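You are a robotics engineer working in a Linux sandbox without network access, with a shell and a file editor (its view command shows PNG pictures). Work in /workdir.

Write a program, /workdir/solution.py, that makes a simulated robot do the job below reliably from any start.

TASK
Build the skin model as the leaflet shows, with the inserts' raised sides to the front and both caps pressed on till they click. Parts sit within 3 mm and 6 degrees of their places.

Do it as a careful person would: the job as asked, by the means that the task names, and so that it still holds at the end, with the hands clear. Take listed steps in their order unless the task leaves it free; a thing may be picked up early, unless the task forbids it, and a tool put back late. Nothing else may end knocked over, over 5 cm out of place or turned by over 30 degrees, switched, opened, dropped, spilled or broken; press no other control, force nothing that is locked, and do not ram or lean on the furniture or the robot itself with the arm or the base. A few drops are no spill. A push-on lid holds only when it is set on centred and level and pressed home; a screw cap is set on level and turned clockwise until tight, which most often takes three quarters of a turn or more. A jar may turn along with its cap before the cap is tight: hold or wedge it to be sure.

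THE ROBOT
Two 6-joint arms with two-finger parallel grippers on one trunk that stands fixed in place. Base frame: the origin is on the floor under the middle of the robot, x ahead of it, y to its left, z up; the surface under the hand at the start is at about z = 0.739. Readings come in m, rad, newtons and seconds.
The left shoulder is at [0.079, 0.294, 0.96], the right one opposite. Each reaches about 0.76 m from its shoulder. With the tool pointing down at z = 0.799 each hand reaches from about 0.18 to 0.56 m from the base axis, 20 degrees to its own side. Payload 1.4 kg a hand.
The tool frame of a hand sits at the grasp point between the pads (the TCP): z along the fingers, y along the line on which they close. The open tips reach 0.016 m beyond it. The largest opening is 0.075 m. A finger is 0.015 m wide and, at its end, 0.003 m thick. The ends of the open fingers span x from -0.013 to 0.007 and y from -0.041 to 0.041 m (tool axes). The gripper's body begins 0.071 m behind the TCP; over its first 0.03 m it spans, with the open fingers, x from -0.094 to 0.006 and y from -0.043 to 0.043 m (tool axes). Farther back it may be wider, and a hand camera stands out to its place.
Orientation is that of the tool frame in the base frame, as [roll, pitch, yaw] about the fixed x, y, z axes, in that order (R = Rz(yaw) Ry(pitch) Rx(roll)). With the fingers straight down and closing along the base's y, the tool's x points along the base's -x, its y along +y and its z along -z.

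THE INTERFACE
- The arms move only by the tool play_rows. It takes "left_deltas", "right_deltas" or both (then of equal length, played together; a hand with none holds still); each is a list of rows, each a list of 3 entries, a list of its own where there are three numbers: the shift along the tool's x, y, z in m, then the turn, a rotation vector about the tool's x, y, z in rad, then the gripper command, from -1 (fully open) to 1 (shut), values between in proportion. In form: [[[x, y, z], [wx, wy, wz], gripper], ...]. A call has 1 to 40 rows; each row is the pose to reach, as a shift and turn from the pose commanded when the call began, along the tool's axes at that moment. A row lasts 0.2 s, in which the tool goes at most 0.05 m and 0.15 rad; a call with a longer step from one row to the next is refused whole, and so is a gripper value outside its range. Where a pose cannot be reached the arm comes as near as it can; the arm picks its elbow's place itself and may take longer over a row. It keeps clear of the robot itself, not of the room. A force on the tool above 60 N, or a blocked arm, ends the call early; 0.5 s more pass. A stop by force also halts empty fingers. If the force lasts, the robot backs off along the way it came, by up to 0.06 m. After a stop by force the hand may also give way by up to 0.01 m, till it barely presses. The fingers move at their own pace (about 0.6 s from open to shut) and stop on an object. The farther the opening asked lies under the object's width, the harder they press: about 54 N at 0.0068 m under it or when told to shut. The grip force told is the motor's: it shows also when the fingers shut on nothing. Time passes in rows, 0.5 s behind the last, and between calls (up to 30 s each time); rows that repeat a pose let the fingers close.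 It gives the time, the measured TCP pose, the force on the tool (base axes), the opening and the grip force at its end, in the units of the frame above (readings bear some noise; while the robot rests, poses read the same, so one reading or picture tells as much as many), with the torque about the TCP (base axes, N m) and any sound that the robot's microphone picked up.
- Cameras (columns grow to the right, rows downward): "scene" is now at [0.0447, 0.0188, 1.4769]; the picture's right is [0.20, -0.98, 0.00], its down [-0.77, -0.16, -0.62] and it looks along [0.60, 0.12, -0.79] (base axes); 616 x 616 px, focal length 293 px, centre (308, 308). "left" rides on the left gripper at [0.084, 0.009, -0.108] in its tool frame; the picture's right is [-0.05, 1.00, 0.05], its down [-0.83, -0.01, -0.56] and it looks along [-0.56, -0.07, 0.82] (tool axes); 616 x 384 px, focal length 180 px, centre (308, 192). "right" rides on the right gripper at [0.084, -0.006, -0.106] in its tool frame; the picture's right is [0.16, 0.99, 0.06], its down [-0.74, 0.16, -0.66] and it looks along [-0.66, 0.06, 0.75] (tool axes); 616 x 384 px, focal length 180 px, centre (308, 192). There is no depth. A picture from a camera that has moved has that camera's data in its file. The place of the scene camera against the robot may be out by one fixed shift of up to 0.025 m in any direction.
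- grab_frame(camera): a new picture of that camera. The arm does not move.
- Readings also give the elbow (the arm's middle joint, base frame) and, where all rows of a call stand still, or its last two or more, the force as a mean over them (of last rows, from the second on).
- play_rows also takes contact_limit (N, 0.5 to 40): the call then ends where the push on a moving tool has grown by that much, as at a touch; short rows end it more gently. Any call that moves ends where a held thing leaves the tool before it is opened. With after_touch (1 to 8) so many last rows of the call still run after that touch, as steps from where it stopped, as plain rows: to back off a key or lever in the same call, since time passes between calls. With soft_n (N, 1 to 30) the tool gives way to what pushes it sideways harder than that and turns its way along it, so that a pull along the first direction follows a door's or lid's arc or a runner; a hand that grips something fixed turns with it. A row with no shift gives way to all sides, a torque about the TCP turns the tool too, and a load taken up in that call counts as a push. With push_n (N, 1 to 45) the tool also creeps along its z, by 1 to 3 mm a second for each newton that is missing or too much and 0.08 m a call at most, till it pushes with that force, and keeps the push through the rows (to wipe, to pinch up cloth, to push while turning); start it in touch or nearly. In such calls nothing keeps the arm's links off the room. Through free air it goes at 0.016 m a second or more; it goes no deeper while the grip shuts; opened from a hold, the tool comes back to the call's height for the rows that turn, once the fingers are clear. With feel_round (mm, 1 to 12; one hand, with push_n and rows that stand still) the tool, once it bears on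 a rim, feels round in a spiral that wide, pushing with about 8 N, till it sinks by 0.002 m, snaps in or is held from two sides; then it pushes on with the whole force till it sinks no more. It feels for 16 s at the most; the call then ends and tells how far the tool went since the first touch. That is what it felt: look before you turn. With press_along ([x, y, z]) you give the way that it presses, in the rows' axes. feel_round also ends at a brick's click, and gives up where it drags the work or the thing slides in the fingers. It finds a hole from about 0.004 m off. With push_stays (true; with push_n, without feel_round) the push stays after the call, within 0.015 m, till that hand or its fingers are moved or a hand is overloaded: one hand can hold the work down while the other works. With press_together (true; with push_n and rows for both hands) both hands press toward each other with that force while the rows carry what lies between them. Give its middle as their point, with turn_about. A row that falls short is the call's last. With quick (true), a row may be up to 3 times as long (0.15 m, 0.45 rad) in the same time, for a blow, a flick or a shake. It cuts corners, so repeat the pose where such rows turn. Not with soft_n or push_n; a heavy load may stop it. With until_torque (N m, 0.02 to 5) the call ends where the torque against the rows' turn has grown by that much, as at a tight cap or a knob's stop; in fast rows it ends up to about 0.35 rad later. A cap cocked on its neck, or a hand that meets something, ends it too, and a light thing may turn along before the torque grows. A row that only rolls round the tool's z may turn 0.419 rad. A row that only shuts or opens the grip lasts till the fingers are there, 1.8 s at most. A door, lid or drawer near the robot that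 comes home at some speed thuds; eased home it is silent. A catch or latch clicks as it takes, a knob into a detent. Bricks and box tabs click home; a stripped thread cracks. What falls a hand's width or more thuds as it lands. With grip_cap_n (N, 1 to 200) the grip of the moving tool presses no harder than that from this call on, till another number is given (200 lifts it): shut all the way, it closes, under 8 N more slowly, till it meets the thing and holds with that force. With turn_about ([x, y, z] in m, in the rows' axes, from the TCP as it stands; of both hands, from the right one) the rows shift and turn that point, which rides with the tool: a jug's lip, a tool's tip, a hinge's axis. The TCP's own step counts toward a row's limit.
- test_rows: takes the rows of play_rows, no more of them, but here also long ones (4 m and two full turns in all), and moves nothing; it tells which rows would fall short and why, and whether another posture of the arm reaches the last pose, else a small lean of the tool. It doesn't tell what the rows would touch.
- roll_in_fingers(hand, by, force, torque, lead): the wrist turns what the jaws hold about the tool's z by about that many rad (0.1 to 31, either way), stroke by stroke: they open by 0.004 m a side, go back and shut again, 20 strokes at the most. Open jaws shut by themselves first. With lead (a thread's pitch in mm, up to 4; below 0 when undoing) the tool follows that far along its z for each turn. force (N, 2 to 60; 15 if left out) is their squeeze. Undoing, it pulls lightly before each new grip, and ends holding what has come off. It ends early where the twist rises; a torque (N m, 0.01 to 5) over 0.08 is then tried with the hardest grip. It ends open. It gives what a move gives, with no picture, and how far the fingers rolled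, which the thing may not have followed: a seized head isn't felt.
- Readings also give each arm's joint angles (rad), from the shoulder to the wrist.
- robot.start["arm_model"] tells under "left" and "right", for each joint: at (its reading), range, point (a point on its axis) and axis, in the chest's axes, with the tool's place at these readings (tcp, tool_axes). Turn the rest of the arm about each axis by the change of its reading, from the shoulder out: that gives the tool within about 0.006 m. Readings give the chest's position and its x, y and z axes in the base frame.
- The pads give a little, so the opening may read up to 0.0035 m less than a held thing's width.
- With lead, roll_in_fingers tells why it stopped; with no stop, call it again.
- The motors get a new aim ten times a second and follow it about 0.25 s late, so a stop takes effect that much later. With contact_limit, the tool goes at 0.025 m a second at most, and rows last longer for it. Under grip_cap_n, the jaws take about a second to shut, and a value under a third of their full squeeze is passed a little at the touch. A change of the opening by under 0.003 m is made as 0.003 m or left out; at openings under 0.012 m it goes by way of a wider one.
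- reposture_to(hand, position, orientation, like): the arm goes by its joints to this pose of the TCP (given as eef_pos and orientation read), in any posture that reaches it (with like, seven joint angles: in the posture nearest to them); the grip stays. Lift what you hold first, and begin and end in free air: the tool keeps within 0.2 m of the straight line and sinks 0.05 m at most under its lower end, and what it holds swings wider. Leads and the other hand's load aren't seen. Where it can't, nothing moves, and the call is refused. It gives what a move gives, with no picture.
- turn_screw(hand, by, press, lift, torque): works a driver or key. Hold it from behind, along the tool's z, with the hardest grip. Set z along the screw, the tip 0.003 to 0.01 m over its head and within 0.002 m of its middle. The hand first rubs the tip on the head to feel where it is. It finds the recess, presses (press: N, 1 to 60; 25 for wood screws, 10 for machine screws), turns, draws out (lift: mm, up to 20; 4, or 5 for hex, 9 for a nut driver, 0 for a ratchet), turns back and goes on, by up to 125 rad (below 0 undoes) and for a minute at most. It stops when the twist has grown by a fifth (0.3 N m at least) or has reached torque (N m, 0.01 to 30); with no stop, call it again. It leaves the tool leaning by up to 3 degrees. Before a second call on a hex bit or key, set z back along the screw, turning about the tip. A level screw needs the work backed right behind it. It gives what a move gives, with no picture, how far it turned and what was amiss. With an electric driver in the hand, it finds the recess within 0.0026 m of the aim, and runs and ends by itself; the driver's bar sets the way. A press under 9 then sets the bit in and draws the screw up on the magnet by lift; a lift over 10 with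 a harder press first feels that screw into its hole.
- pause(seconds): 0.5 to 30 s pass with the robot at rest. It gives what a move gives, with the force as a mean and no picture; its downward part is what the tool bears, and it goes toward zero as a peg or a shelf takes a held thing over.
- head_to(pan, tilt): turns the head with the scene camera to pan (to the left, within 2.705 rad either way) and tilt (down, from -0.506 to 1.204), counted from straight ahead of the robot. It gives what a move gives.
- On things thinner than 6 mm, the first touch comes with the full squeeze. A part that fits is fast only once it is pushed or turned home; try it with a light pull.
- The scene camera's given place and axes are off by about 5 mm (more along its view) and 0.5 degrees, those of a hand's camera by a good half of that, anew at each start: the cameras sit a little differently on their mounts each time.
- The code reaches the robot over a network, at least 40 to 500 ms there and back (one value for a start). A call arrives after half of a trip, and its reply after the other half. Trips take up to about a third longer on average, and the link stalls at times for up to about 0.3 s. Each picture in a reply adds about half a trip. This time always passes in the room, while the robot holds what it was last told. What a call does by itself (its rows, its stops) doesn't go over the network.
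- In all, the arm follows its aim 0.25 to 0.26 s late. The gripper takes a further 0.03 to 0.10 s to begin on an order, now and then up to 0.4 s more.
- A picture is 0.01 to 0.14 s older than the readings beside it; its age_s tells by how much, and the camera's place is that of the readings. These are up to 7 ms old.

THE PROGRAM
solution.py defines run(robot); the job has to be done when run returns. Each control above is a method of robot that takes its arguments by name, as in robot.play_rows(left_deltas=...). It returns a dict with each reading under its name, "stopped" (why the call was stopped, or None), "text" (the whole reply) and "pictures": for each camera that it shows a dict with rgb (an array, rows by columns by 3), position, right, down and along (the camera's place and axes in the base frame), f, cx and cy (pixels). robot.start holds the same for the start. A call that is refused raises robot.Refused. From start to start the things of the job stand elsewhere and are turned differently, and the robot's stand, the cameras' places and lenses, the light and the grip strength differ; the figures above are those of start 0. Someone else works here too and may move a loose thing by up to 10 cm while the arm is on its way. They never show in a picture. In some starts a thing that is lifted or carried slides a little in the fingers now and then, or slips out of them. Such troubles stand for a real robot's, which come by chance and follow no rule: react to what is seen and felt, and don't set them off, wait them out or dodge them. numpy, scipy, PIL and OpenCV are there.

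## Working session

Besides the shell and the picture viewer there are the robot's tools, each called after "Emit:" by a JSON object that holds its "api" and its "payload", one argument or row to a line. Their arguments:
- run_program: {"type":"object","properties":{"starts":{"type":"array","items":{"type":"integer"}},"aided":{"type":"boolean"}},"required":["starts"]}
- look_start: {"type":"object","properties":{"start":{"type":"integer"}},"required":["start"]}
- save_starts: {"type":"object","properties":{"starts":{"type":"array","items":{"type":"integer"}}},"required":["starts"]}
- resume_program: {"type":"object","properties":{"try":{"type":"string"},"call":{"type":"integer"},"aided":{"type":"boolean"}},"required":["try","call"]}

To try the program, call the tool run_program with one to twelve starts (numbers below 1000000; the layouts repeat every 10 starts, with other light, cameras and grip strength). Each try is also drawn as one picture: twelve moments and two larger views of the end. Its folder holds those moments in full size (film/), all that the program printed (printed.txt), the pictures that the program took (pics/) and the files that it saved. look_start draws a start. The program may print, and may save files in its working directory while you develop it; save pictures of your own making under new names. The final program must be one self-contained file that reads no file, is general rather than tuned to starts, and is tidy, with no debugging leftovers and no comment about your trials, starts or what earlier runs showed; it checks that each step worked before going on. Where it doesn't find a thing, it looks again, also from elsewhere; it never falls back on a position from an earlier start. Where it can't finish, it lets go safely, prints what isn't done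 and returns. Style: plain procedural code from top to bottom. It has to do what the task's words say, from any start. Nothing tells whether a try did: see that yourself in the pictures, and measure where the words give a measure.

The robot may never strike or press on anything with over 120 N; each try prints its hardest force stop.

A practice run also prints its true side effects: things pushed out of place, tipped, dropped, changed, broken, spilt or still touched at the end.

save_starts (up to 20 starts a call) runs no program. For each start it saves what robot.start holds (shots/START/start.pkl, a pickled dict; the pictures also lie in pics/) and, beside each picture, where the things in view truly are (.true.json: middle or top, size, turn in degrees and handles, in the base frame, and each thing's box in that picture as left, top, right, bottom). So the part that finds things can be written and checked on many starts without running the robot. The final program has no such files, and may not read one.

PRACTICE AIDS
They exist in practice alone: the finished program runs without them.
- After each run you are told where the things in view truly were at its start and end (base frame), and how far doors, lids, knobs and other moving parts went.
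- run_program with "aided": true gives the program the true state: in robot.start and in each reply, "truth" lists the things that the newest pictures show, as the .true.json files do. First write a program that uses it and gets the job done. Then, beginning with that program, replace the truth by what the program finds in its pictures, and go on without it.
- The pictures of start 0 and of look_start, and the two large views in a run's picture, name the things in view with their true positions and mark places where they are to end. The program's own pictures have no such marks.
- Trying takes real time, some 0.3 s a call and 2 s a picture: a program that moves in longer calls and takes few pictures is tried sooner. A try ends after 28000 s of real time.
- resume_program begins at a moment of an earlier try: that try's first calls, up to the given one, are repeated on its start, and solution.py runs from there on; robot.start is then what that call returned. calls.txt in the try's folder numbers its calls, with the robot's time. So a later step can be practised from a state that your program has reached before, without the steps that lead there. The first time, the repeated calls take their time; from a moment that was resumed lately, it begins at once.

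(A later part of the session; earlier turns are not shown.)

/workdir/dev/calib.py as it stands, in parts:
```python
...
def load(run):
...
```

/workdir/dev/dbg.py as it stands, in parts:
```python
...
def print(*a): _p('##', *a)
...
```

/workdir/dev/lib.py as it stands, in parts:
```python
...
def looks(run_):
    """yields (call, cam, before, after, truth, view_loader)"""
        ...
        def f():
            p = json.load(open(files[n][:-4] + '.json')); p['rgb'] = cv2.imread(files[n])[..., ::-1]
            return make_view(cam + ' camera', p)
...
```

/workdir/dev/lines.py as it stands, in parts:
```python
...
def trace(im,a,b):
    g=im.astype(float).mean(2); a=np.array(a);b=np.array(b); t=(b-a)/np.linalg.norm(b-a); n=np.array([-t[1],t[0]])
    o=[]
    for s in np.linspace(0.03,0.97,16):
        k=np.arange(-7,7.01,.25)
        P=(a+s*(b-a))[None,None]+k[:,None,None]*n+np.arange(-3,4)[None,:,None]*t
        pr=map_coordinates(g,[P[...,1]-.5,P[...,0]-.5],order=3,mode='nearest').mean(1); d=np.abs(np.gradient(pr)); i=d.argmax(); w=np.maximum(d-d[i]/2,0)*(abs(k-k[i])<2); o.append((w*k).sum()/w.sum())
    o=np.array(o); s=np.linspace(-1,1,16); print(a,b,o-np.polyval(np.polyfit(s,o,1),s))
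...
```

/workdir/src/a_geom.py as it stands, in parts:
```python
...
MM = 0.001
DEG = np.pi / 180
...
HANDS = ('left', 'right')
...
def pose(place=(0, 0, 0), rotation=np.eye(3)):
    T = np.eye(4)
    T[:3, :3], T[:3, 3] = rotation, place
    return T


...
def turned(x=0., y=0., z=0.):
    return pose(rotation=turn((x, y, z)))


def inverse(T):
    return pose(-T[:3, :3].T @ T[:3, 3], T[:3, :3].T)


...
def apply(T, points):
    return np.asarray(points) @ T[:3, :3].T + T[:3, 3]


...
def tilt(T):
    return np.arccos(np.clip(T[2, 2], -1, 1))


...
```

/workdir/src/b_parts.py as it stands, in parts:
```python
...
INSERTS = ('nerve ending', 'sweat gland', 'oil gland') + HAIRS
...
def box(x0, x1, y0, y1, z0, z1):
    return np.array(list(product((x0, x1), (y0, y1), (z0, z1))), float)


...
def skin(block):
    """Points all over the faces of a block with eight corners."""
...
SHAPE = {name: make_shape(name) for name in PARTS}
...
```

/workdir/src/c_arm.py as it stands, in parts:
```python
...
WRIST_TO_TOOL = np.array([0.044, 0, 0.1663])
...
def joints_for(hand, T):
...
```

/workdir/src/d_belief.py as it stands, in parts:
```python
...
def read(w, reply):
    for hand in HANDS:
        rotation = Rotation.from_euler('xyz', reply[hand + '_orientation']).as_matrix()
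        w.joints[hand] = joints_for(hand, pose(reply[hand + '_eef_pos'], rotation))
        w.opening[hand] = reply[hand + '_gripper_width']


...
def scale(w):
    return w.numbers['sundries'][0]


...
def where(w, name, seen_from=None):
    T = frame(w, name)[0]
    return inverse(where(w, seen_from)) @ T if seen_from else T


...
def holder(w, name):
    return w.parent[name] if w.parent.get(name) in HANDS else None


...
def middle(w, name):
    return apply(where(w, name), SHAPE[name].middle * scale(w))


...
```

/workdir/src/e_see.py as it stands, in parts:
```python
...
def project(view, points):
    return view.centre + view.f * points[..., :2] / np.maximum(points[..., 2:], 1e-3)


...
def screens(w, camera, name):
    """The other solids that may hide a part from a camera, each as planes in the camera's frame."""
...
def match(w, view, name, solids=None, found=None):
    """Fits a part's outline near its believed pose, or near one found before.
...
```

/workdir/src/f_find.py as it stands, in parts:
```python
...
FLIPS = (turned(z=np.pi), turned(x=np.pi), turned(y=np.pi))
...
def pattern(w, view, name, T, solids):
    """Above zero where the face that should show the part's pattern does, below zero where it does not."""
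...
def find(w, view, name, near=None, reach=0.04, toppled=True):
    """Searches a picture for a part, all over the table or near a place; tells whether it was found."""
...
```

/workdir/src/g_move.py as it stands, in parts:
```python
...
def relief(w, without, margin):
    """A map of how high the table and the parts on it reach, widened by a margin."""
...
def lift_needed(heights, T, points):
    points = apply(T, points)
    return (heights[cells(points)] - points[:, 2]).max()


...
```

```bash
cd /workdir; cat dev/st.sh; sh dev/st.sh runs/029_start84 205 313 | cut -c1-190 | head -130
```

```text
# st.sh run from to : compact trace between calls
awk -v a=$2 -v b=$3 '$1>=a && $1<=b' $1/trace.txt | grep -v "^ *[0-9]* *\(offset\|bring\|fetch\|watch\|enter\)" | sed 's/ \(derm\|fat\|musc\|epid\|stan\)+([^)]*)//g; s/\[[0-9. -]*\] err \[[0-9. -]*\] [0-9.]* //; s/  */ /g' | cut -c1-140
 205 down l F [ 0. -0. 1.] 
 205 ==== DROP oil gland 8 32
 208 ## Trying again: the oil gland slipped out of the fingers.
 208 locate oil gland
 209 down r F [1. 0. 1.] 
 210 grip r 75 74.9
 211 look r
 211 find oil gland False ([0.485, -0.188, 0.762], 179.0, 90)
 211 find oil gland True [ 480. -186. 762.] 5 90 ([0.485, -0.188, 0.762], 179.0, 90)
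 212 down r F [ 0. -1. 1.] 
 213 look r
 213 find oil gland True [ 480. -186. 763.] 19 90 ([0.485, -0.188, 0.762], 179.0, 90)
 213 plan_rearrangement oil gland
 213 pick oil gland right
 214 down r F [-0. 1. 2.] 
 215 grip r 35 34.9
 216 look r oil +(0.92 0.99 0.7 x2 n87)
 217 down r F [ 0. -1. 2.] 
 218 grip r 0 12.2
 219 move r F [ 1. 0. -1.] 
 219 put right oil gland
 220 down r F [-1. -0. 2.] 
 221 look r oil +(1.00 0.86 0.5 x2 n61)
 222 down r F [ 0. -1. 1.] 
 223 move r F [-2. -1. 3.] 
 224 move r F [-2. -1. 6.] 
 224 let_go right
 225 grip r 36 35.8
 226 move r F [ 1. -0. -3.] 
 226 locate oil gland
 227 down r F [-0. 0. 2.] 
 228 grip r 75 74.9
 229 look r
 229 find oil gland True [ 280. -180. 761.] 18 90 ([0.284, -0.182, 0.758], 106.0, 90)
 229 plan_rearrangement oil gland
 229 pick oil gland right
 230 down r F [0. 0. 1.] 
 231 grip r 35 34.9
 232 look r oil +(0.96 0.98 1.1 x2 n98)
 233 down r F [ 0. -1. 2.] 
 234 grip r 0 12.2
 235 move r F [-1. -1. -2.] 
 235 put right oil gland
 237 down r F [-1. 0. 1.] 
 238 look r oil +(0.96 0.79 0.9 x2 n61)
 239 down r F [-2. -0. 2.] 
 240 move r F [-0. 0. 2.] 
 241 move r F [ 1. -2. 5.] 
 241 let_go right
 242 grip r 36 36.2
 243 move r F [ 0. -0. -2.] 
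 243 locate oil gland
 244 down r F [-0. -0. 2.] 
 245 grip r 75 74.9
 246 look r
 246 find oil gland True [ 282. -240. 769.] 89 180
 247 down r F [ 1. -0. 1.] 
 248 look r
 248 find oil gland True [ 282. -240. 769.] -90 0
 249 down r F [-0. -0. 1.] 
 250 look r
 250 find oil gland True [ 281. -240. 770.] 89 180
 251 down r F [ 1. -1. 1.] 
 252 look r
 252 find oil gland True [ 282. -240. 769.] -90 0
 253 down r F [-0. -1. 1.] 
 254 look r
 254 find oil gland True [ 281. -239. 768.] 88 180
 255 down r F [ 0. -0. 0.] 
 256 look r
 256 find oil gland True [ 282. -239. 769.] 89 0
 257 down r F [ 0. -1. 2.] 
 258 look r
 258 find oil gland True [ 283. -239. 767.] -90 0
 259 down r F [-1. -1. 2.] 
 260 look r
 260 find oil gland True [ 281. -238. 768.] -91 0
 260 pick oil gland right
 261 down r F [0. 0. 1.] 
 262 grip r 46 46.1
 263 look r oil +(1.00 0.97 2.0 x2 n84)
 264 down r F [0. 0. 2.] 
 265 grip r 0 21.1
 266 move r F [-1. -1. -2.] 
 266 fit_in right oil gland
 267 down r F [0. 0. 2.] rel [ 0.3 0.7 23.7 0. 0.2 0. ] 
 267 line_up right oil gland
 268 look r oil +(1.00 0.90 0.7 x2 n66)
 269 look l oil +(0.88 0.91 0.8 x2 n70)
 270 down r F [ 0. -0. 2.] rel [ 0.1 1.1 5.6 0.2 -0.3 -0.2] 
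 271 down r F [ 0. -0. 1.] rel [-0.5 -0.3 6. -0.1 0.3 0.2] 
 272 look r oil +(1.00 0.90 0.3 x2 n65)
 273 look l oil +(0.94 0.86 0.7 x2 n63)
 274 down r F [ 1. -0. 1.] rel [-0.2 0.1 -7.3 0.1 0. -0. ] deeper
 275 look r oil +(0.90 0.85 0.3 x2 n54)
 276 look l oil +(0.93 0.80 0.8 x2 n22)
 277 move r F [ 0. -0. 0.] rel [ -0.1 -0. -18.6 0.2 -0. -0. ] 
 277 let_go right
 278 grip r 31 31.0
 279 move r F [-0. -0. -1.] 
 280 look r
 280 on_seat True [(0.69, 0.97, 1.5), (0.69, 0.97, 3.1), (0.6, 0.61, 2.1)]
 280 push_home oil gland
 280 park right
 281 down r F [ 0. -1. 1.] 
 282 grip l 13 13.8
 283 down l F [-0. -0. 2.] 
 284 down l F [-0. -1. 1.] 
 284 press left
 288 move l F [-0. -0. -1.] 
 288 locate oil gland
 289 down l F [-0. 0. 0.] 
 290 grip l 75 74.9
 291 look l
 291 on_seat False [(0.64, 0.97, 2.3), (0.79, 0.96, 3.1), (0.81, 0.96, 5.0)]
 291 find oil gland False ([0.31, 0.053, 0.837], 90.0, 180)
 291 find oil gland False ([0.31, 0.053, 0.837], 90.0, 180)
 291 seek
 291 park left
 292 down l F [1. 0. 2.] 
 292 park right
 293 look s
 293 find oil gland True [ 527. -313. 768.] 143 63 ([0.31, 0.053, 0.837], 90.0, 180)
 294 down r F [ 0. -1. 1.] 
 295 grip r 75 74.6
 296 look r
 296 find oil gland True [ 537. -319. 756.] -159 66 ([0.31, 0.053, 0.837], 90.0, 180)
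 297 down r F [-2. -0. 1.] 
 298 look r
 298 find oil gland True [ 534. -319. 765.] 4 11 ([0.31, 0.053, 0.837], 90.0, 180)
```

```bash
cd /workdir && grep -n -B4 -A2 '!!' runs/029_start81/trace.txt | cut -c1-260 | tail -40
```

```text
626- 359   grip r 0 20.0
627: 360   !! None ['hardest press of base, trunk or arm so far: 69 N']
628- 360   move r [ 283. -236.  805.] err [1.4 1.4 1. ] 0.4 F [ 1. -1. -3.]  
629- 360 fit_in right oil gland
630- 360  watch left oil gland
631: 361   !! None ['hardest press of base, trunk or arm so far: 69 N']
632- 361   down l [346. 216. 865.] err [0.3 0.6 2.2] 0.3 F [ 1. -0.  1.]  
633: 362   !! None ['hardest press of base, trunk or arm so far: 69 N']
634- 362   grip l 14 14.3
635: 363  !! None ['hardest press of base, trunk or arm so far: 69 N']
636- 363  down r [314.  53. 898.] err [-4.4  3.9 -4.6] 0.1 F [1. 0. 2.] rel [-3.8 -4.4 16.2 -0.  -0.1  0. ] 
637- 363  watch left oil gland
638- 363  enter right oil gland
639- 363   line_up right oil gland
640- 364    look r derm+(0.78 0.99 1.4 x2 n570) fat+(0.86 0.97 2.1 x2 n135) musc+(0.99 0.88 0.9 x2 n174) stan+(0.98 0.96 2.1 x2 n84) oil +(0.61 0.50 1.0 x2 n62)
641- 365    look l derm+(0.77 0.98 1.6 x2 n599) fat+(0.74 0.90 1.3 x3 n142) musc+(0.96 0.91 1.6 x2 n180) stan+(1.00 0.82 2.1 x2 n54) oil +(0.96 0.99 1.9 x2 n57)
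642: 366    !! None ['hardest press of base, trunk or arm so far: 69 N']
643- 366    down r [318.  49. 897.] err [-0.1 -0.   0.5] 0.1 F [ 0. -1.  1.] rel [ 0.1 -0.1  6.2  0.  -0.1  0. ] 
644: 367    !! None ['hardest press of base, trunk or arm so far: 69 N']
645- 367    down r [317.  49. 895.] err [-1.2 -0.2 -1.2] 0.3 F [-4. -5.  0.] rel [ 0.1 -1.3  4.5 -0.2  0.2 -0. ] 
646- 368    look r derm+(0.80 1.00 1.3 x2 n587) fat+(0.83 0.97 1.3 x2 n148) musc+(0.94 0.87 1.3 x2 n178) stan+(1.00 0.97 2.0 x2 n82) oil +(0.83 0.94 0.6 x2 n68)
647- 369    look l derm+(0.79 0.98 1.7 x2 n614) fat+(0.76 0.92 0.6 x2 n164) musc+(0.96 0.90 1.0 x2 n181) stan+(1.00 0.83 1.9 x2 n53) oil +(0.91 0.99 1.4 x2 n56)
648: 370    !! None ['hardest press of base, trunk or arm so far: 69 N']
649- 370    down r [319.  49. 897.] err [ 0.3 -0.2  0.3] 0.2 F [-0.  1.  0.] rel [ 0.1  0.2  6.  -0.1  0.2 -0.1] 
650: 371    !! None ['hardest press of base, trunk or arm so far: 69 N']
651- 371    down r [319.  49. 896.] err [ 0.2 -0.2 -0.2] 0.1 F [ 1. -0.  0.] rel [ 0.2  0.2  5.5  0.  -0.   0.1] 
652- 372    look r derm+(0.78 1.00 1.0 x2 n592) fat+(0.82 0.97 1.1 x2 n142) musc+(0.94 0.93 1.4 x2 n180) stan+(1.00 0.96 1.9 x2 n82) oil +(0.89 0.97 0.6 x2 n74)
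653- 373    look l derm+(0.78 0.97 1.7 x2 n619) fat+(0.77 0.92 0.5 x2 n160) musc+(0.95 0.93 0.9 x2 n180) stan+(1.00 0.77 1.8 x2 n53) oil +(0.89 0.97 0.9 x2 n56)
654: 374   !! None ['hardest press of base, trunk or arm so far: 69 N']
655- 374   down r [318.  49. 882.] err [ -0.4   0.3 -14.3] 0.2 F [-0. -1.  0.] rel [-0.2 -0.3 -8.6 -0.  -0.2  0.1] deeper
656- 375   look r derm+(0.82 1.00 0.9 x2 n627) fat+(0.83 0.98 1.0 x2 n137) musc+(0.94 0.86 1.0 x2 n187) stan+(1.00 0.98 1.8 x2 n86) oil +(0.69 0.98 1.7 x4 n50)
657- 376   look l derm+(0.80 0.98 1.2 x2 n599) fat+(0.75 0.91 0.8 x2 n152) musc+(0.93 0.89 0.9 x2 n180) stan+(1.00 0.86 1.8 x2 n53) oil +(0.89 0.99 1.2 x2 n23)
658: 377  !! None ['hardest press of base, trunk or arm so far: 69 N']
659- 377  move r [318.  50. 868.] err [ 0.2 -0.2  1.3] 0.2 F [ 0. -0.  1.] rel [  0.2   0.2 -23.4   0.1   0.    0.2] 
660- 377  let_go right
661: 378   !! None ['hardest press of base, trunk or arm so far: 69 N']
662- 378   grip r 30 29.7
663: 379   !! None ['hardest press of base, trunk or arm so far: 69 N']
664- 379   move r [315.  46. 894.] err [-3.1 -4.1 -3.4] 0.8 F [ 0.  1. -1.]  
665- 380  look r derm+(0.78 1.00 1.2 x2 n616) fat+(0.80 0.97 1.1 x2 n124) musc+(0.95 0.75 0.9 x2 n178) stan+(0.99 0.98 1.6 x2 n87)
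```

```bash
cd /workdir && grep -v "None \['hardest press of base, trunk or arm so far: [0-9]* N'\]" runs/029_start81/trace.txt | awk '$1>=205 && $1<=345' | grep -v "offset\|grip\|bring\|fetch" | cut -c1-230 | sed 's/  */ /g' | head -120; grep -m1 -n "hardest" runs/029_start81/trace.txt | cut -c1-200; grep -o "hardest press[^']*" runs/029_start81/trace.txt | uniq -c
```

```text
 205 look r epid+(0.91 0.77 0.9 x2 n114) oil +(0.94 0.88 0.7 x2 n94)
 206 down r [ 469. -325. 783.] err [-0.9 0.3 -0.1] 0.3 F [0. 0. 1.] 
 208 move r [ 468. -324. 807.] err [-0.6 0.6 -0.8] 0.5 F [-1. -1. -2.] 
 208 fit_in right oil gland
 208 watch left oil gland
 209 down l [347. 216. 864.] err [-0.2 0.7 -0.3] 0.1 F [-1. -1. 2.] 
 209 ==== DROP oil gland 9 32
 212 ## Trying again: the oil gland slipped out of the fingers.
 212 locate oil gland
 213 down r [ 425. -142. 831.] err [ 0.2 0.5 -0.1] 0.2 F [2. 1. 1.] 
 215 look r derm+(0.95 0.88 1.3 x2 n295) fat+(0.99 0.98 2.8 x2 n220) musc+(0.97 0.85 0.8 x2 n169) stan+(0.97 0.96 2.1 x2 n88) epid+(0.97 0.76 1.1 x2 n120)
 215 find oil gland True [ 392. -174. 762.] 91 90 ([0.393, -0.176, 0.757], -18.0, 90)
 216 down r [ 412. -163. 832.] err [-0.6 -0.2 -0.5] 0.2 F [-0. 0. 2.] 
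 217 look r derm+(0.85 0.91 2.4 x2 n591) fat+(0.95 0.95 2.9 x2 n153) musc+(0.88 0.78 1.3 x2 n119) stan+(1.00 0.98 3.0 x2 n204) epid+(1.00 0.74 0.7 x2 n174)
 217 find oil gland True [ 393. -174. 759.] 154 90 ([0.393, -0.176, 0.757], -18.0, 90)
 217 plan_rearrangement oil gland
 217 pick oil gland right
 218 down r [ 393. -174. 805.] err [-0.5 0. -0.3] 0.5 F [-2. -1. 1.] 
 220 look r derm+(0.95 0.94 1.5 x2 n237) fat+(0.77 0.85 2.0 x2 n250) musc+(0.73 0.32 0.7 x3 n257) stan+(1.00 0.99 1.1 x2 n134) oil +(0.96 0.95 3.2 x2 n95)
 221 down r [ 393. -173. 772.] err [-0.2 0.6 -0.7] 0.3 F [ 2. 1. -1.] 
 223 move r [ 391. -173. 796.] err [-0.7 0.4 0.2] 0.3 F [-0. -0. -1.] 
 223 put right oil gland
 224 down r [ 279. -178. 780.] err [-0.9 0.2 -1.1] 0.5 F [1. 0. 1.] 
 225 look r fat+(0.10 1.00 0.1 x2 n39) musc+(1.00 0.88 2.7 x2 n77) stan+(1.00 1.00 1.9 x2 n37) epid+(0.84 0.61 2.9 x2 n281) oil +(1.00 0.95 1.9 x2 n59)
 226 down r [ 279. -178. 778.] err [-0.4 -0.6 0.3] 0.2 F [ 0. -0. 1.] 
 227 move r [ 280. -177. 772.] err [0.1 0.2 1.8] 0.1 F [-0. -1. 5.] 
 228 move r [ 280. -177. 772.] err [0.1 0.2 3.7] 0.1 F [-1. -2. 8.] 
 228 let_go right
 230 move r [ 280. -177. 799.] err [0.4 0.5 0.9] 0.2 F [-0. -1. -2.] 
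 230 locate oil gland
 231 down r [ 306. -172. 825.] err [0.1 0.3 0.5] 0.4 F [ 0. -0. 2.] 
 233 look r derm+(0.77 0.90 2.3 x2 n704) fat+(0.76 0.87 1.9 x2 n171) musc+(0.89 0.92 1.5 x2 n171) stan+(1.00 0.94 2.0 x2 n52)
 233 find oil gland True [ 280. -180. 756.] 6 90 ([0.279, -0.181, 0.757], -80.0, 90)
 234 down r [ 303. -165. 825.] err [-0.7 -0. -1.5] 0.8 F [-2. -2. 2.] 
 235 look r derm+(0.63 0.99 0.9 x2 n198) fat+(1.00 0.94 0.1 x2 n19) musc+(1.00 0.84 0.3 x2 n17) stan+(1.00 0.98 1.1 x2 n41) epid+(1.00 0.81 1.9 x2 n121)
 235 find oil gland True [ 280. -180. 755.] 9 90 ([0.279, -0.181, 0.757], -80.0, 90)
 235 plan_rearrangement oil gland
 235 pick oil gland left
 235 park right
 236 down r [ 249. -500. 995.] err [-0.8 0.4 -0.9] 0.3 F [ 0. -1. 0.] 
 237 down l [ 279. -172. 799.] err [-0.6 -0.6 0.5] 0.3 F [-4. 3. 2.] 
 239 look l derm+(0.67 0.79 1.3 x2 n75) fat+(0.84 0.92 2.0 x3 n85) musc+(0.85 0.62 1.3 x3 n37) stan+(0.97 1.00 3.5 x2 n140) epid+(0.93 0.89 1.5 x2 n254) oil +(0.86 0.73 1.5 x2 n68)
 240 down l [ 278. -172. 769.] err [-0.5 0.2 2.4] 0.5 F [-1. -0. 1.] 
 241 down l [ 278. -171. 766.] err [-0.4 1.3 -0.8] 0.3 F [-1. 2. 2.] 
 243 move l [ 279. -171. 788.] err [ 0.8 -0.4 -1.7] 0.3 F [-1. -1. -2.] 
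 243 put left oil gland
 244 !! None ['the left forearm leant on something, up to 34 N', 'hardest press of base, trunk or arm so far: 34 N']
 244 down l [288. 283. 818.] err [ 8. -8.8 27. ] 3.1 F [-6. 6. 18.] 
 245 look l oil +(1.00 0.83 1.1 x2 n42)
 246 !! stopped in row 8 (left hand): the arm was blocked (forearm on something outside); the commanded pose is now the measured one ['the left forearm leant on something, up to 69 N', 'hardest press of base, trunk or arm so far
 247 !! None ['the left forearm leant on something, up to 9 N', 'hardest press of base, trunk or arm so far: 69 N']
 247 ## Trying again: the left arm did not get where it was sent.
 247 put left oil gland
 248 down l [ 277. -171. 780.] err [-0.9 -0.6 2.4] 0.1 F [-2. 0. 1.] 
 249 look l fat+(0.78 0.94 0.9 x2 n95) musc+(0.81 0.32 0.8 x3 n55) stan+(0.97 1.00 2.9 x2 n144) epid+(0.88 0.84 0.9 x2 n111) oil +(0.97 0.89 1.1 x2 n44)
 250 down l [ 278. -172. 771.] err [-0. -0.1 0.3] 0.3 F [-2. 0. 2.] 
 251 move l [ 279. -172. 764.] err [ 0.7 -0.5 2.1] 0.3 F [-2. 4. 4.] 
 252 move l [ 279. -172. 764.] err [ 0.7 -0.6 4. ] 0.3 F [-2. 2. 3.] 
 252 let_go left
 254 move l [ 279. -172. 794.] err [ 1.1 1.2 -1.2] 0.3 F [ 0. -1. -2.] 
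 254 locate oil gland
 254 park left
 256 down l [250. 501. 995.] err [ 0.3 0.5 -0.8] 0.5 F [2. 1. 1.] 
 257 down r [ 305. -173. 827.] err [-0.5 -1.5 1.2] 0.3 F [-0. -0. 2.] 
 258 look r derm+(0.82 0.91 3.3 x2 n681) fat+(0.81 0.90 2.8 x2 n189) musc+(0.89 0.85 1.6 x2 n172) stan+(0.96 0.97 3.3 x2 n48) oil +(0.46 0.70 0.9 x2 n83)
 258 plan_rearrangement oil gland
 258 pick oil gland right
 259 down r [ 285. -181. 800.] err [ 0.9 0.7 -0.9] 0.7 F [1. 0. 1.] 
 261 look r fat+(0.40 1.00 0.6 x2 n77) musc+(0.66 0.88 1.9 x3 n116) stan+(0.98 0.97 1.9 x2 n46) epid+(0.97 0.65 3.5 x2 n306) oil +(0.94 0.99 2.2 x3 n93)
 262 down r [ 282. -182. 770.] err [-0.4 -0. 0.2] 0.5 F [ 0. -0. 2.] 
 264 move r [ 281. -182. 795.] err [1.1 0.2 1.7] 0.2 F [-1. -0. -1.] 
 264 put right oil gland
 265 down r [ 281. -302. 780.] err [ 0.4 -2. -0.5] 0.3 F [ 1. -1. 1.] 
 266 look r epid+(0.97 0.41 1.5 x2 n128) oil +(0.96 0.95 0.7 x2 n62)
 267 down r [ 280. -300. 774.] err [-0.2 0. -0.1] 0.2 F [0. 0. 2.] 
 268 move r [ 280. -300. 768.] err [0.1 0.1 1.8] 0.3 F [ 1. -1. 4.] 
 269 move r [ 280. -301. 768.] err [ 0.5 -0.9 3.9] 0.5 F [1. 0. 6.] 
 269 let_go right
 271 move r [ 278. -300. 796.] err [ 0.8 -0.8 2.4] 0.8 F [ 1. 0. -1.] 
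 271 locate oil gland
 272 down r [ 305. -302. 824.] err [-2.4 -1.9 0.4] 0.5 F [-0. 1. 2.] 
 274 look r derm+(0.96 0.93 1.8 x2 n137) fat+(0.94 0.98 1.9 x2 n160) musc+(0.85 0.88 2.9 x2 n167) stan+(1.00 0.94 0.9 x2 n45)
 274 find oil gland True [ 282. -299. 756.] 14 90 ([0.279, -0.3, 0.757], -79.0, 90)
 274 plan_rearrangement oil gland
 274 pick oil gland right
 275 down r [ 279. -289. 795.] err [-0.9 0.7 -2. ] 0.4 F [-0. 0. 1.] 
 277 look r epid+(0.91 0.21 1.2 x4 n38) oil +(0.95 0.63 3.2 x2 n100)
 278 down r [ 277. -291. 767.] err [-2.5 -1.4 0.2] 0.2 F [ 1. -0. 1.] 
 279 down r [ 280. -289. 767.] err [0.5 0.2 0.3] 0.5 F [ 1. -1. 1.] 
 281 move r [ 282. -288. 792.] err [2. 1.4 1.3] 0.8 F [ 1. 0. -2.] 
 281 put right oil gland
 282 down r [ 278. -250. 784.] err [-2.1 -1.3 -0.5] 0.3 F [-0. 0. 2.] 
 283 look r musc+(0.84 0.70 1.3 x2 n41) stan+(1.00 1.00 1.6 x2 n38) oil +(0.90 0.83 1.4 x2 n55)
 284 down r [ 279. -250. 778.] err [-1.1 -0.1 -1.1] 0.4 F [-1. -0. 2.] 
 285 move r [ 280. -250. 778.] err [-0.1 -0.2 6.7] 1.2 F [-1. -2. 7.] 
 286 move r [ 280. -251. 778.] err [-0.1 -0.9 9. ] 1.4 F [-1. -0. 11.] 
 286 let_go right
 288 move r [ 291. -254. 813.] err [ 1. -1.4 2.1] 0.2 F [-0. 1. -1.] 
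 288 locate oil gland
 289 down r [ 306. -238. 831.] err [-1.6 -2. 0.1] 0.6 F [ 0. -1. 1.] 
 291 look r derm+(0.84 0.94 3.3 x2 n786) fat+(0.76 0.86 1.8 x2 n272) musc+(0.97 0.88 3.2 x2 n229) stan+(1.00 0.95 2.9 x2 n67)
 291 find oil gland True [ 283. -214. 755.] 177 90 ([0.281, -0.215, 0.757], -88.0, 90)
 292 down r [ 307. -202. 825.] err [-0.4 -0.2 -0.1] 0.4 F [ 0. -1. 2.] 
 293 look r derm+(0.74 0.85 1.8 x4 n382) fat+(0.82 0.80 1.7 x2 n108) musc+(0.88 0.87 1.8 x2 n124) stan+(1.00 1.00 1.6 x2 n39) epid+(0.50 0.35 1.8 x2 n24)
 293 find oil gland True [ 282. -215. 755.] -16 90 ([0.281, -0.215, 0.757], -88.0, 90)
 294 down r [ 310. -216. 826.] err [ 0.2 0.2 -0.2] 0.3 F [ 0. -1. 1.] 
 295 look r derm+(0.93 0.96 2.2 x2 n560) fat+(0.67 0.98 1.1 x2 n259) musc+(0.90 0.89 1.5 x2 n255) stan+(1.00 0.92 1.4 x2 n54)
 295 find oil gland True [ 283. -215. 755.] 9 90 ([0.281, -0.215, 0.757], -88.0, 90)
 295 plan_rearrangement oil gland
 295 pick oil gland left
 295 park right
 296 down r [ 252. -502. 996.] err [ 1.6 -2. -0.1] 0.4 F [ 1. -1. 1.] 
 298 down l [ 282. -209. 806.] err [-0.7 -2.5 7.2] 1.0 F [1. 0. 2.] 
 300 look l epid+(0.92 0.77 1.6 x2 n355) oil +(0.96 0.92 2.5 x2 n69)
 301 down l [ 281. -206. 767.] err [-1.4 0.7 -0.3] 0.2 F [-0. -0. 2.] 
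 303 move l [ 279. -203. 784.] err [-0.8 1.6 -5.1] 0.7 F [ 0. -0. -2.] 
 303 put left oil gland
 304 !! None ['the left forearm leant on something, up to 37 N', 'hardest press of base, trunk or arm so far: 69 N']
 304 down l [284. 287. 820.] err [ 3.9 -5.8 30.6] 1.6 F [-8. 6. 19.] 
 305 look l oil +(1.00 0.84 0.7 x2 n45)
378: 244   !! None ['the left forearm leant on something, up to 34 N', 'hardest press of base, trunk or arm so far: 34 N']
      1 hardest press of base, trunk or arm so far: 34 N
    103 hardest press of base, trunk or arm so far: 69 N
```

```bash
cd /workdir && for f in runs/02[0-9]_*/trace.txt; do if grep -q "hardest press" $f; then echo $f $(grep -m1 "hardest press" $f | awk '{print $1}') $(grep -o "hardest press[^']*" $f | tail -1); fi; done; ls runs | grep "^02" | cut -c1-3 | uniq -c
```

```text
runs/029_start81/trace.txt 244 hardest press of base, trunk or arm so far: 69 N
      4 020
     10 021
     10 022
     10 023
      4 024
     10 025
     12 026
     10 027
     10 028
      5 029
```

```bash
cd /workdir && cat src/c_arm.py; cat dev/lib.py | head -40; ./py - <<'EOF'
import pickle, numpy as np, glob
np.set_printoptions(precision=3, suppress=True, linewidth=200)
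L = pickle.load(open('runs/029_start81/log.pkl','rb'))
for n,k,kw,r in L['calls']:
    if n in (244,246,304,306):
        print(n, r['left_eef_pos'], r['left_orientation'], r.get('left_joint angles') or [k for k in r if 'joint' in k], r['left_elbow'], r['time_s'])
S = pickle.load(open('shots/1/start.pkl','rb'))
print(S['arm_model']['left'])
EOF
ls runs/029_start81/film
```

```text
# ---------------------------------------------------------------- the arms' geometry

SHOULDER = {hand: np.array([0.06, 0.3 * SIDE[hand], 0.96]) for hand in HANDS}
JOINT_POINTS = np.array([(0, 0, 0), (0.02, 0, 0), (0.02, 0, 0.264), (0.265, 0, 0.324),
                         (0.339, 0, 0.324), (0.339, 0, 0.324)])
JOINT_AXES = np.eye(3)[[2, 1, 1, 1, 2, 0]]
JOINT_LOW = np.array([-2, -1.4, -1.03, -1.5, -1.5, -2.02])
JOINT_HIGH = np.array([2, 2, 1.4, 1.5, 1.5, 2.02])
OVERRUN = np.array([0.02, 0.02, 0.15, 0.02, 0.02, 0.02])
AHEAD = np.array([[0., 0, 1], [0, 1, 0], [-1, 0, 0]])
WRIST_TO_TOOL = np.array([0.044, 0, 0.1663])


def tool_at(hand, joints):
    """The tool's pose at these joint angles, and the twist of each joint."""
    T, twists = pose(SHOULDER[hand]), []
    for point, axis, angle in zip(JOINT_POINTS, JOINT_AXES, joints):
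        twists.append(adjoint(T @ pose(point))[:, 3:] @ axis)
        T = T @ pose(point, turn(axis * angle)) @ pose(-point)
    return T @ pose(JOINT_POINTS[-1], AHEAD) @ pose(WRIST_TO_TOOL), np.array(twists).T


def joints_for(hand, T):
    x, y, z = apply(T, -WRIST_TO_TOOL) - SHOULDER[hand]
    swing = np.arctan2(y, x)
    wrist = turn((0, 0, -swing)) @ T[:3, :3] @ AHEAD.T
    droop = np.arctan2(-wrist[2, 0], wrist[0, 0])
    out, up = np.hypot(x, y) - 0.02 - 0.074 * np.cos(droop), z + 0.074 * np.sin(droop)
    upper, fore = 0.264, np.hypot(0.245, 0.06)
    bend = np.arccos(np.clip((out ** 2 + up ** 2 - upper ** 2 - fore ** 2) / (2 * upper * fore), -1, 1))
    shoulder = np.arctan2(out, up) - np.arctan2(fore * np.sin(bend), upper + fore * np.cos(bend))
    elbow = bend - np.arctan2(0.245, 0.06)
    return np.array([swing, shoulder, elbow, droop - shoulder - elbow,
                     np.arcsin(np.clip(wrist[1, 0], -1, 1)), np.arctan2(-wrist[1, 2], wrist[1, 1])])


def pointing(tips, yaw, pitch):
    """The tool's pose with the fingertips here, facing toward yaw, the fingers tipped forward from straight down."""
    return pose(tips) @ turned(z=yaw) @ turned(y=np.pi - pitch) @ shifted(z=-TIP)
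import glob, pickle, sys, os, time, json
for f in sorted(glob.glob('/workdir/src/*.py')): exec(compile(open(f).read(), f, 'exec'))
np.set_printoptions(precision=2, suppress=True, linewidth=220)
cv2.setNumThreads(1)
def tname(t):
    n = t['name'].replace('skin model ', '').replace(' layer', '').replace(' insert', '').replace(' cap', '')
    return 'hair' if n.startswith('hair') else n
def draw(w, view, z=3, names=None, rgb=None):
    im = cv2.resize(np.clip(view.rgb, 0, 255).astype(np.uint8), None, fx=z, fy=z, interpolation=cv2.INTER_CUBIC)
    for n in names or known(w):
        m = visible_marks(view, n, where(w, w.parent[view.camera] if n == 'fingers' else n, view.camera), scale(w), screens(w, view.camera, n))
        for u in ((m['spot'] + 0.5) * z - 0.5).round().astype(int): im[u[1]:u[1] + 1 + (z > 3), u[0]:u[0] + 1 + (z > 3)] = (0, 255, 0)
    return im[..., ::-1] if view.camera[0] == 's' else im[::-1, ::-1, ::-1]
def errors(w, truth, names=None):
    out = {}
    for n in names or known(w):
        c = [t for t in truth if tname(t) == ('hair' if n in HAIRS else n)]
        if not c or n not in w.local: continue
        T = where(w, n); top = PIN_TOP if n == 'stand' else HAIR_TOP if n in HAIRS else SIZE[n][2]
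        m = apply(T, [0, 0, top / 2 * MM * scale(w)]); t = min(c, key=lambda t: norm(m - t['centre']))
        out[n] = np.r_[(m - t['centre']) / MM, 0 if n in CAPS else wrap(heading(T) - t['yaw'] * DEG) / DEG, tilt(T) / DEG - t['tilt']]
    return out
def looks(run_):
    """yields (call, cam, before, after, truth, view_loader)"""
    L = pickle.load(open(run_ + '/log.pkl', 'rb'))['looks']; files = {}
    for cam in ('scene', 'left', 'right'):
        fs = sorted(glob.glob(f'{run_}/pics/*_{cam}.png'), key=lambda f: int(os.path.basename(f).split('_')[0]))
        ns = [l[0] for l in L if l[1] == cam]
        files.update(zip(ns[::-1], fs[::-1]))
    def loader(n, cam):
        def f():
            p = json.load(open(files[n][:-4] + '.json')); p['rgb'] = cv2.imread(files[n])[..., ::-1]
            return make_view(cam + ' camera', p)
        return f
    for n, cam, b, a, truth in L:
        yield n, cam, SimpleNamespace(**pickle.loads(b)), SimpleNamespace(**pickle.loads(a)), truth, loader(n, cam)
244 [0.2925, 0.2764, 0.8164] [3.1, -0.728, 1.578] [0.635, 0.579, 0.0, 2.169, 0.848, 2.161, -0.803] [0.1921, 0.2021, 1.181] 533.5
246 [0.2918, 0.2785, 0.8264] [3.117, -0.749, 1.559] [0.635, 0.562, 0.0, 2.161, 0.895, 2.173, -0.806] [0.1892, 0.2052, 1.183] 536.3
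304 [0.2887, 0.2799, 0.8193] [3.122, -0.742, 1.56] [0.634, 0.572, 0.0, 2.18, 0.864, 2.164, -0.808] [0.1911, 0.203, 1.1821] 692.7
306 [0.2848, 0.2808, 0.8226] [-3.13, -0.73, 1.531] [0.634, 0.548, 0.0, 2.192, 0.876, 2.147, -0.827] [0.1871, 0.207, 1.185] 695.5
{'at': [0.57945, 0.34139, 0.0, 1.46067, 1.33535, 1.57533, 0.58085], 'range': [[-2.58309, 3.01942], [-1.53589, 2.05949], [0.0, 0.0], [0.03491, 3.05433], [-1.53589, 1.53589], [0.03491, 3.10669], [-2.05949, 2.05949]], 'point': [[0.06, 0.3, -0.0409], [0.0767, 0.289, 0.0], [0.0767, 0.289, 0.0], [0.1507, 0.2406, 0.2488], [0.3617, 0.1025, 0.251], [0.3951, 0.0807, 0.1772], [0.3622, 0.1024, 0.1417]], 'axis': [[0.0, 0.0, -1.0], [0.5476, 0.8367, 0.0], [0.0, 0.0, 0.0], [0.5476, 0.8367, 0.0], [0.5476, 0.8367, 0.0], [0.8367, -0.5476, 0.0042], [-0.006, -0.0016, 1.0]], 'slides': [False, False, False, False, False, False, False], 'tcp': [0.319, 0.1026, 0.0105], 'tool_axes': [[-1.0, -0.0013, -0.006], [-0.0014, 1.0, 0.0015], [0.006, 0.0016, -1.0]]}
00_0s.png
01_24s.png
02_69s.png
03_95s.png
04_134s.png
05_183s.png
06_269s.png
07_342s.png
08_480s.png
09_596s.png
10_789s.png
11_865s.png
```

```bash
cd /workdir; cat > /tmp/q.py <<'EOF'
import sys; sys.path.insert(0,'/workdir/dev')
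from lib import *
tiles=[]
for run_, calls in (('runs/029_start84',(246,248,250,252,256,258,260,263,268)),):
  for n, cam, b, a, truth, load in looks(run_):
    if n in calls:
        v = load(); w = a; name='oil gland'
        w.sure.discard(name)
        if not holder(w,name): find(w, v, name, middle(w,name))
        T = where(w, name, v.camera); c = pose(SHAPE[name].middle*scale(w))
        print(n, round(tilt(where(w,name))/DEG), [round(float(pattern(w, v, name, T@c@f@inverse(c), [])),2) for f in (np.eye(4),)+FLIPS])
        u = project(v, apply(T,[SHAPE[name].middle*scale(w)]))[0].astype(int)
        im = np.pad(v.rgb,((40,40),(40,40),(0,0)))[u[1]:u[1]+80,u[0]:u[0]+80].astype(np.uint8)
        tiles.append(cv2.resize(im[::-1,::-1,::-1],None,fx=3,fy=3,interpolation=cv2.INTER_CUBIC))
tiles.append(tiles[0]*0)
cv2.imwrite('t/a.png', np.vstack([np.hstack(tiles[:5]),np.hstack(tiles[5:10])]))
EOF
./py /tmp/q.py
```

```text
Traceback (most recent call last):
  File "/tmp/q.py", line 9, in <module>
    if not holder(w,name): find(w, v, name, middle(w,name))
                           ~~~~^^^^^^^^^^^^^^^^^^^^^^^^^^^^
  File "/workdir/src/f_find.py", line 163, in find
    found = [judge(w, view, name, shifted(z=5 * MM * leaning) @ T, leaning, 2 * merit)
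             ~~~~~^^^^^^^^^^^^^^^^^^^^^^^^^^^^^^^^^^^^^^^^^^^^^^^^^^^^^^^^^^^^^^^^^^^^
  File "/workdir/src/f_find.py", line 131, in judge
    trial = copy_of(w)
  File "/workdir/src/d_belief.py", line 37, in copy_of
    return SimpleNamespace(**{**vars(w), 'local': dict(w.local), 'parent': dict(w.parent), 'cov': w.cov.copy()})
                                                                                                  ^^^^^
AttributeError: 'types.SimpleNamespace' object has no attribute 'cov'
```

View /workdir/t/a.png

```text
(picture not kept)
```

```bash
cd /workdir && sed -i "s/w = a; name=/w = a; w.cov = b.cov; name=/" /tmp/q.py && ./py /tmp/q.py
```

```text
246 180 [0.96, 0.0, 0.0, -0.99]
248 0 [0.0, 0.0, 0.0, 0.0]
250 180 [0.97, 0.0, 0.0, -0.99]
252 0 [0.0, 0.0, 0.0, 0.0]
256 0 [0.0, -1.0, -0.96, 0.0]
258 0 [0.0, 0.0, 0.0, 0.0]
260 0 [0.0, 0.0, 0.0, 0.0]
263 180 [1.0, 0.0, 0.0, -1.0]
268 0 [-0.99, 0.0, 0.0, 0.99]
```

```bash
cd /workdir && cat > /tmp/q.py <<'EOF'
import sys, re; sys.path.insert(0,'/workdir/dev')
from lib import *
WRIST = skin(box(-105, 32, -35, 35, -30, 95) * MM)
def wrist_at(hand, T):
    swing, *bends = joints_for(hand, T)[:4]
    return pose(apply(T, -WRIST_TO_TOOL)) @ turned(z=swing) @ turned(y=sum(bends))
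vals = {}
for run_ in sorted(sum([glob.glob(p) for p in sys.argv[1:]], [])):
    picks = {}; cur = None
    for l in open(run_ + '/trace.txt'):
        m = re.match(r'\s*(\d+)\s+(\w+) (.*)', l)
        if not m: continue
        if m[2] == 'pick': cur = m[3].rsplit(' ', 1)[0]
        elif m[2] in ('fit_in', 'put', 'locate'): cur = None
        elif m[2] == 'look' and cur: picks[int(m[1])] = cur
    worst = (-1, 0); ws = {}
    for n, cam, b, w, truth, load in looks(run_):
        ws[n] = w
        if picks.get(n) in INSERTS:
            v = load(); name = picks[n]; T = where(w, name, v.camera)
            vals.setdefault(name, []).append((round(float(pattern(w, v, name, T, screens(w, v.camera, name))), 2), round(float(pattern(w, v, name, T, [])), 2), run_[5:], n))
    w = None
    for n, k, kw, r in pickle.load(open(run_ + '/log.pkl', 'rb'))['calls']:
        m = max([x for x in ws if x < n], default=None)
        if m is None or 'left_eef_pos' not in r: continue
        if w is not ws[m]: w = ws[m]; H = relief(w, None, 2.5 * MM)
        read(w, r)
        for h in HANDS:
            need = lift_needed(H, wrist_at(h, where(w, h)), WRIST)
            if need > 0: print('   ', n, h, round(need / MM))
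            worst = max(worst, (need, n))
    print(run_[5:], round(worst[0] / MM), worst[1], end='; ')
print()
for k, v in vals.items(): print(k, len(v), sorted(v)[:4])
EOF
(./py /tmp/q.py 'runs/029*' 'runs/027*' > /tmp/o1 2>&1 &  ./py /tmp/q.py 'runs/026*' 'runs/025*' 'runs/022*' > /tmp/o2 2>&1; wait); cat /tmp/o1 /tmp/o2
```

```text
027_start80 -59 223; 027_start81 -47 81; 027_start82 -47 82; 027_start83 -46 82; 027_start84 -55 94; 027_start85 -33 290; 027_start86 -29 314; 027_start87 -75 443; 027_start88 -50 84; 027_start89 -20 1605;     244 left 15
    246 left 7
    247 left 6
    304 left 15
    306 left 8
    307 left 7
029_start81 15 244; 029_start83 -48 80; 029_start84 -45 81; 029_start87 -43 206; 029_start89 -49 84; 
nerve ending 16 [(0.99, 0.99, '027_start80', 219), (1.0, 1.0, '027_start80', 182), (1.0, 1.0, '027_start80', 203), (1.0, 1.0, '027_start80', 237)]
sweat gland 15 [(0.0, 0.0, '029_start87', 195), (0.91, 0.91, '027_start89', 546), (0.92, 0.92, '027_start82', 168), (0.93, 0.93, '029_start89', 171)]
oil gland 34 [(-1.0, -1.0, '029_start84', 263), (-0.64, -0.64, '029_start84', 317), (-0.63, -0.63, '029_start84', 335), (-0.57, -0.57, '029_start84', 329)]
right hair 14 [(0.0, 0.0, '027_start88', 275), (0.0, 1.0, '027_start88', 335), (1.0, 1.0, '027_start80', 311), (1.0, 1.0, '027_start82', 216)]
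left hair 17 [(0.0, 0.0, '027_start85', 267), (0.0, 0.0, '027_start85', 283), (0.0, 0.0, '027_start86', 308), (0.0, 0.0, '027_start86', 327)]
022_start40 -47 78; 022_start41 -48 50; 022_start42 -48 53; 022_start43 -47 58; 022_start44 -56 55; 022_start45 -47 55; 022_start46 -47 52; 022_start47 -49 60; 022_start48 -51 74; 022_start49 -49 50; 025_start60 -46 59; 025_start61 -51 61; 025_start62 -51 57; 025_start63 -45 54; 025_start64 -57 56; 025_start65 -44 53; 025_start66 -46 53; 025_start67 -48 54; 025_start68 -50 62; 025_start69 -52 61; 026_start100079 -48 53; 026_start1070 -49 68; 026_start22171 -48 57; 026_start3372 -47 57; 026_start444073 -48 56; 026_start512348 -53 69; 026_start5574 -64 76; 026_start60675 -45 54; 026_start731201 -49 53; 026_start777076 -47 80; 026_start8877 -47 64; 026_start99078 -48 52; 
nerve ending 32 [(1.0, 1.0, '022_start40', 143), (1.0, 1.0, '022_start41', 140), (1.0, 1.0, '022_start42', 115), (1.0, 1.0, '022_start43', 123)]
sweat gland 33 [(0.91, 0.91, '026_start100079', 165), (0.91, 0.91, '026_start22171', 146), (0.93, 0.93, '022_start44', 220), (0.93, 0.93, '025_start62', 155)]
oil gland 32 [(0.78, 0.78, '022_start47', 183), (0.82, 0.82, '022_start44', 244), (0.85, 0.85, '022_start45', 203), (0.86, 0.86, '025_start62', 179)]
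right hair 32 [(1.0, 1.0, '022_start40', 216), (1.0, 1.0, '022_start41', 225), (1.0, 1.0, '022_start42', 230), (1.0, 1.0, '022_start43', 199)]
left hair 32 [(1.0, 1.0, '022_start40', 240), (1.0, 1.0, '022_start41', 261), (1.0, 1.0, '022_start42', 254), (1.0, 1.0, '022_start43', 223)]
```

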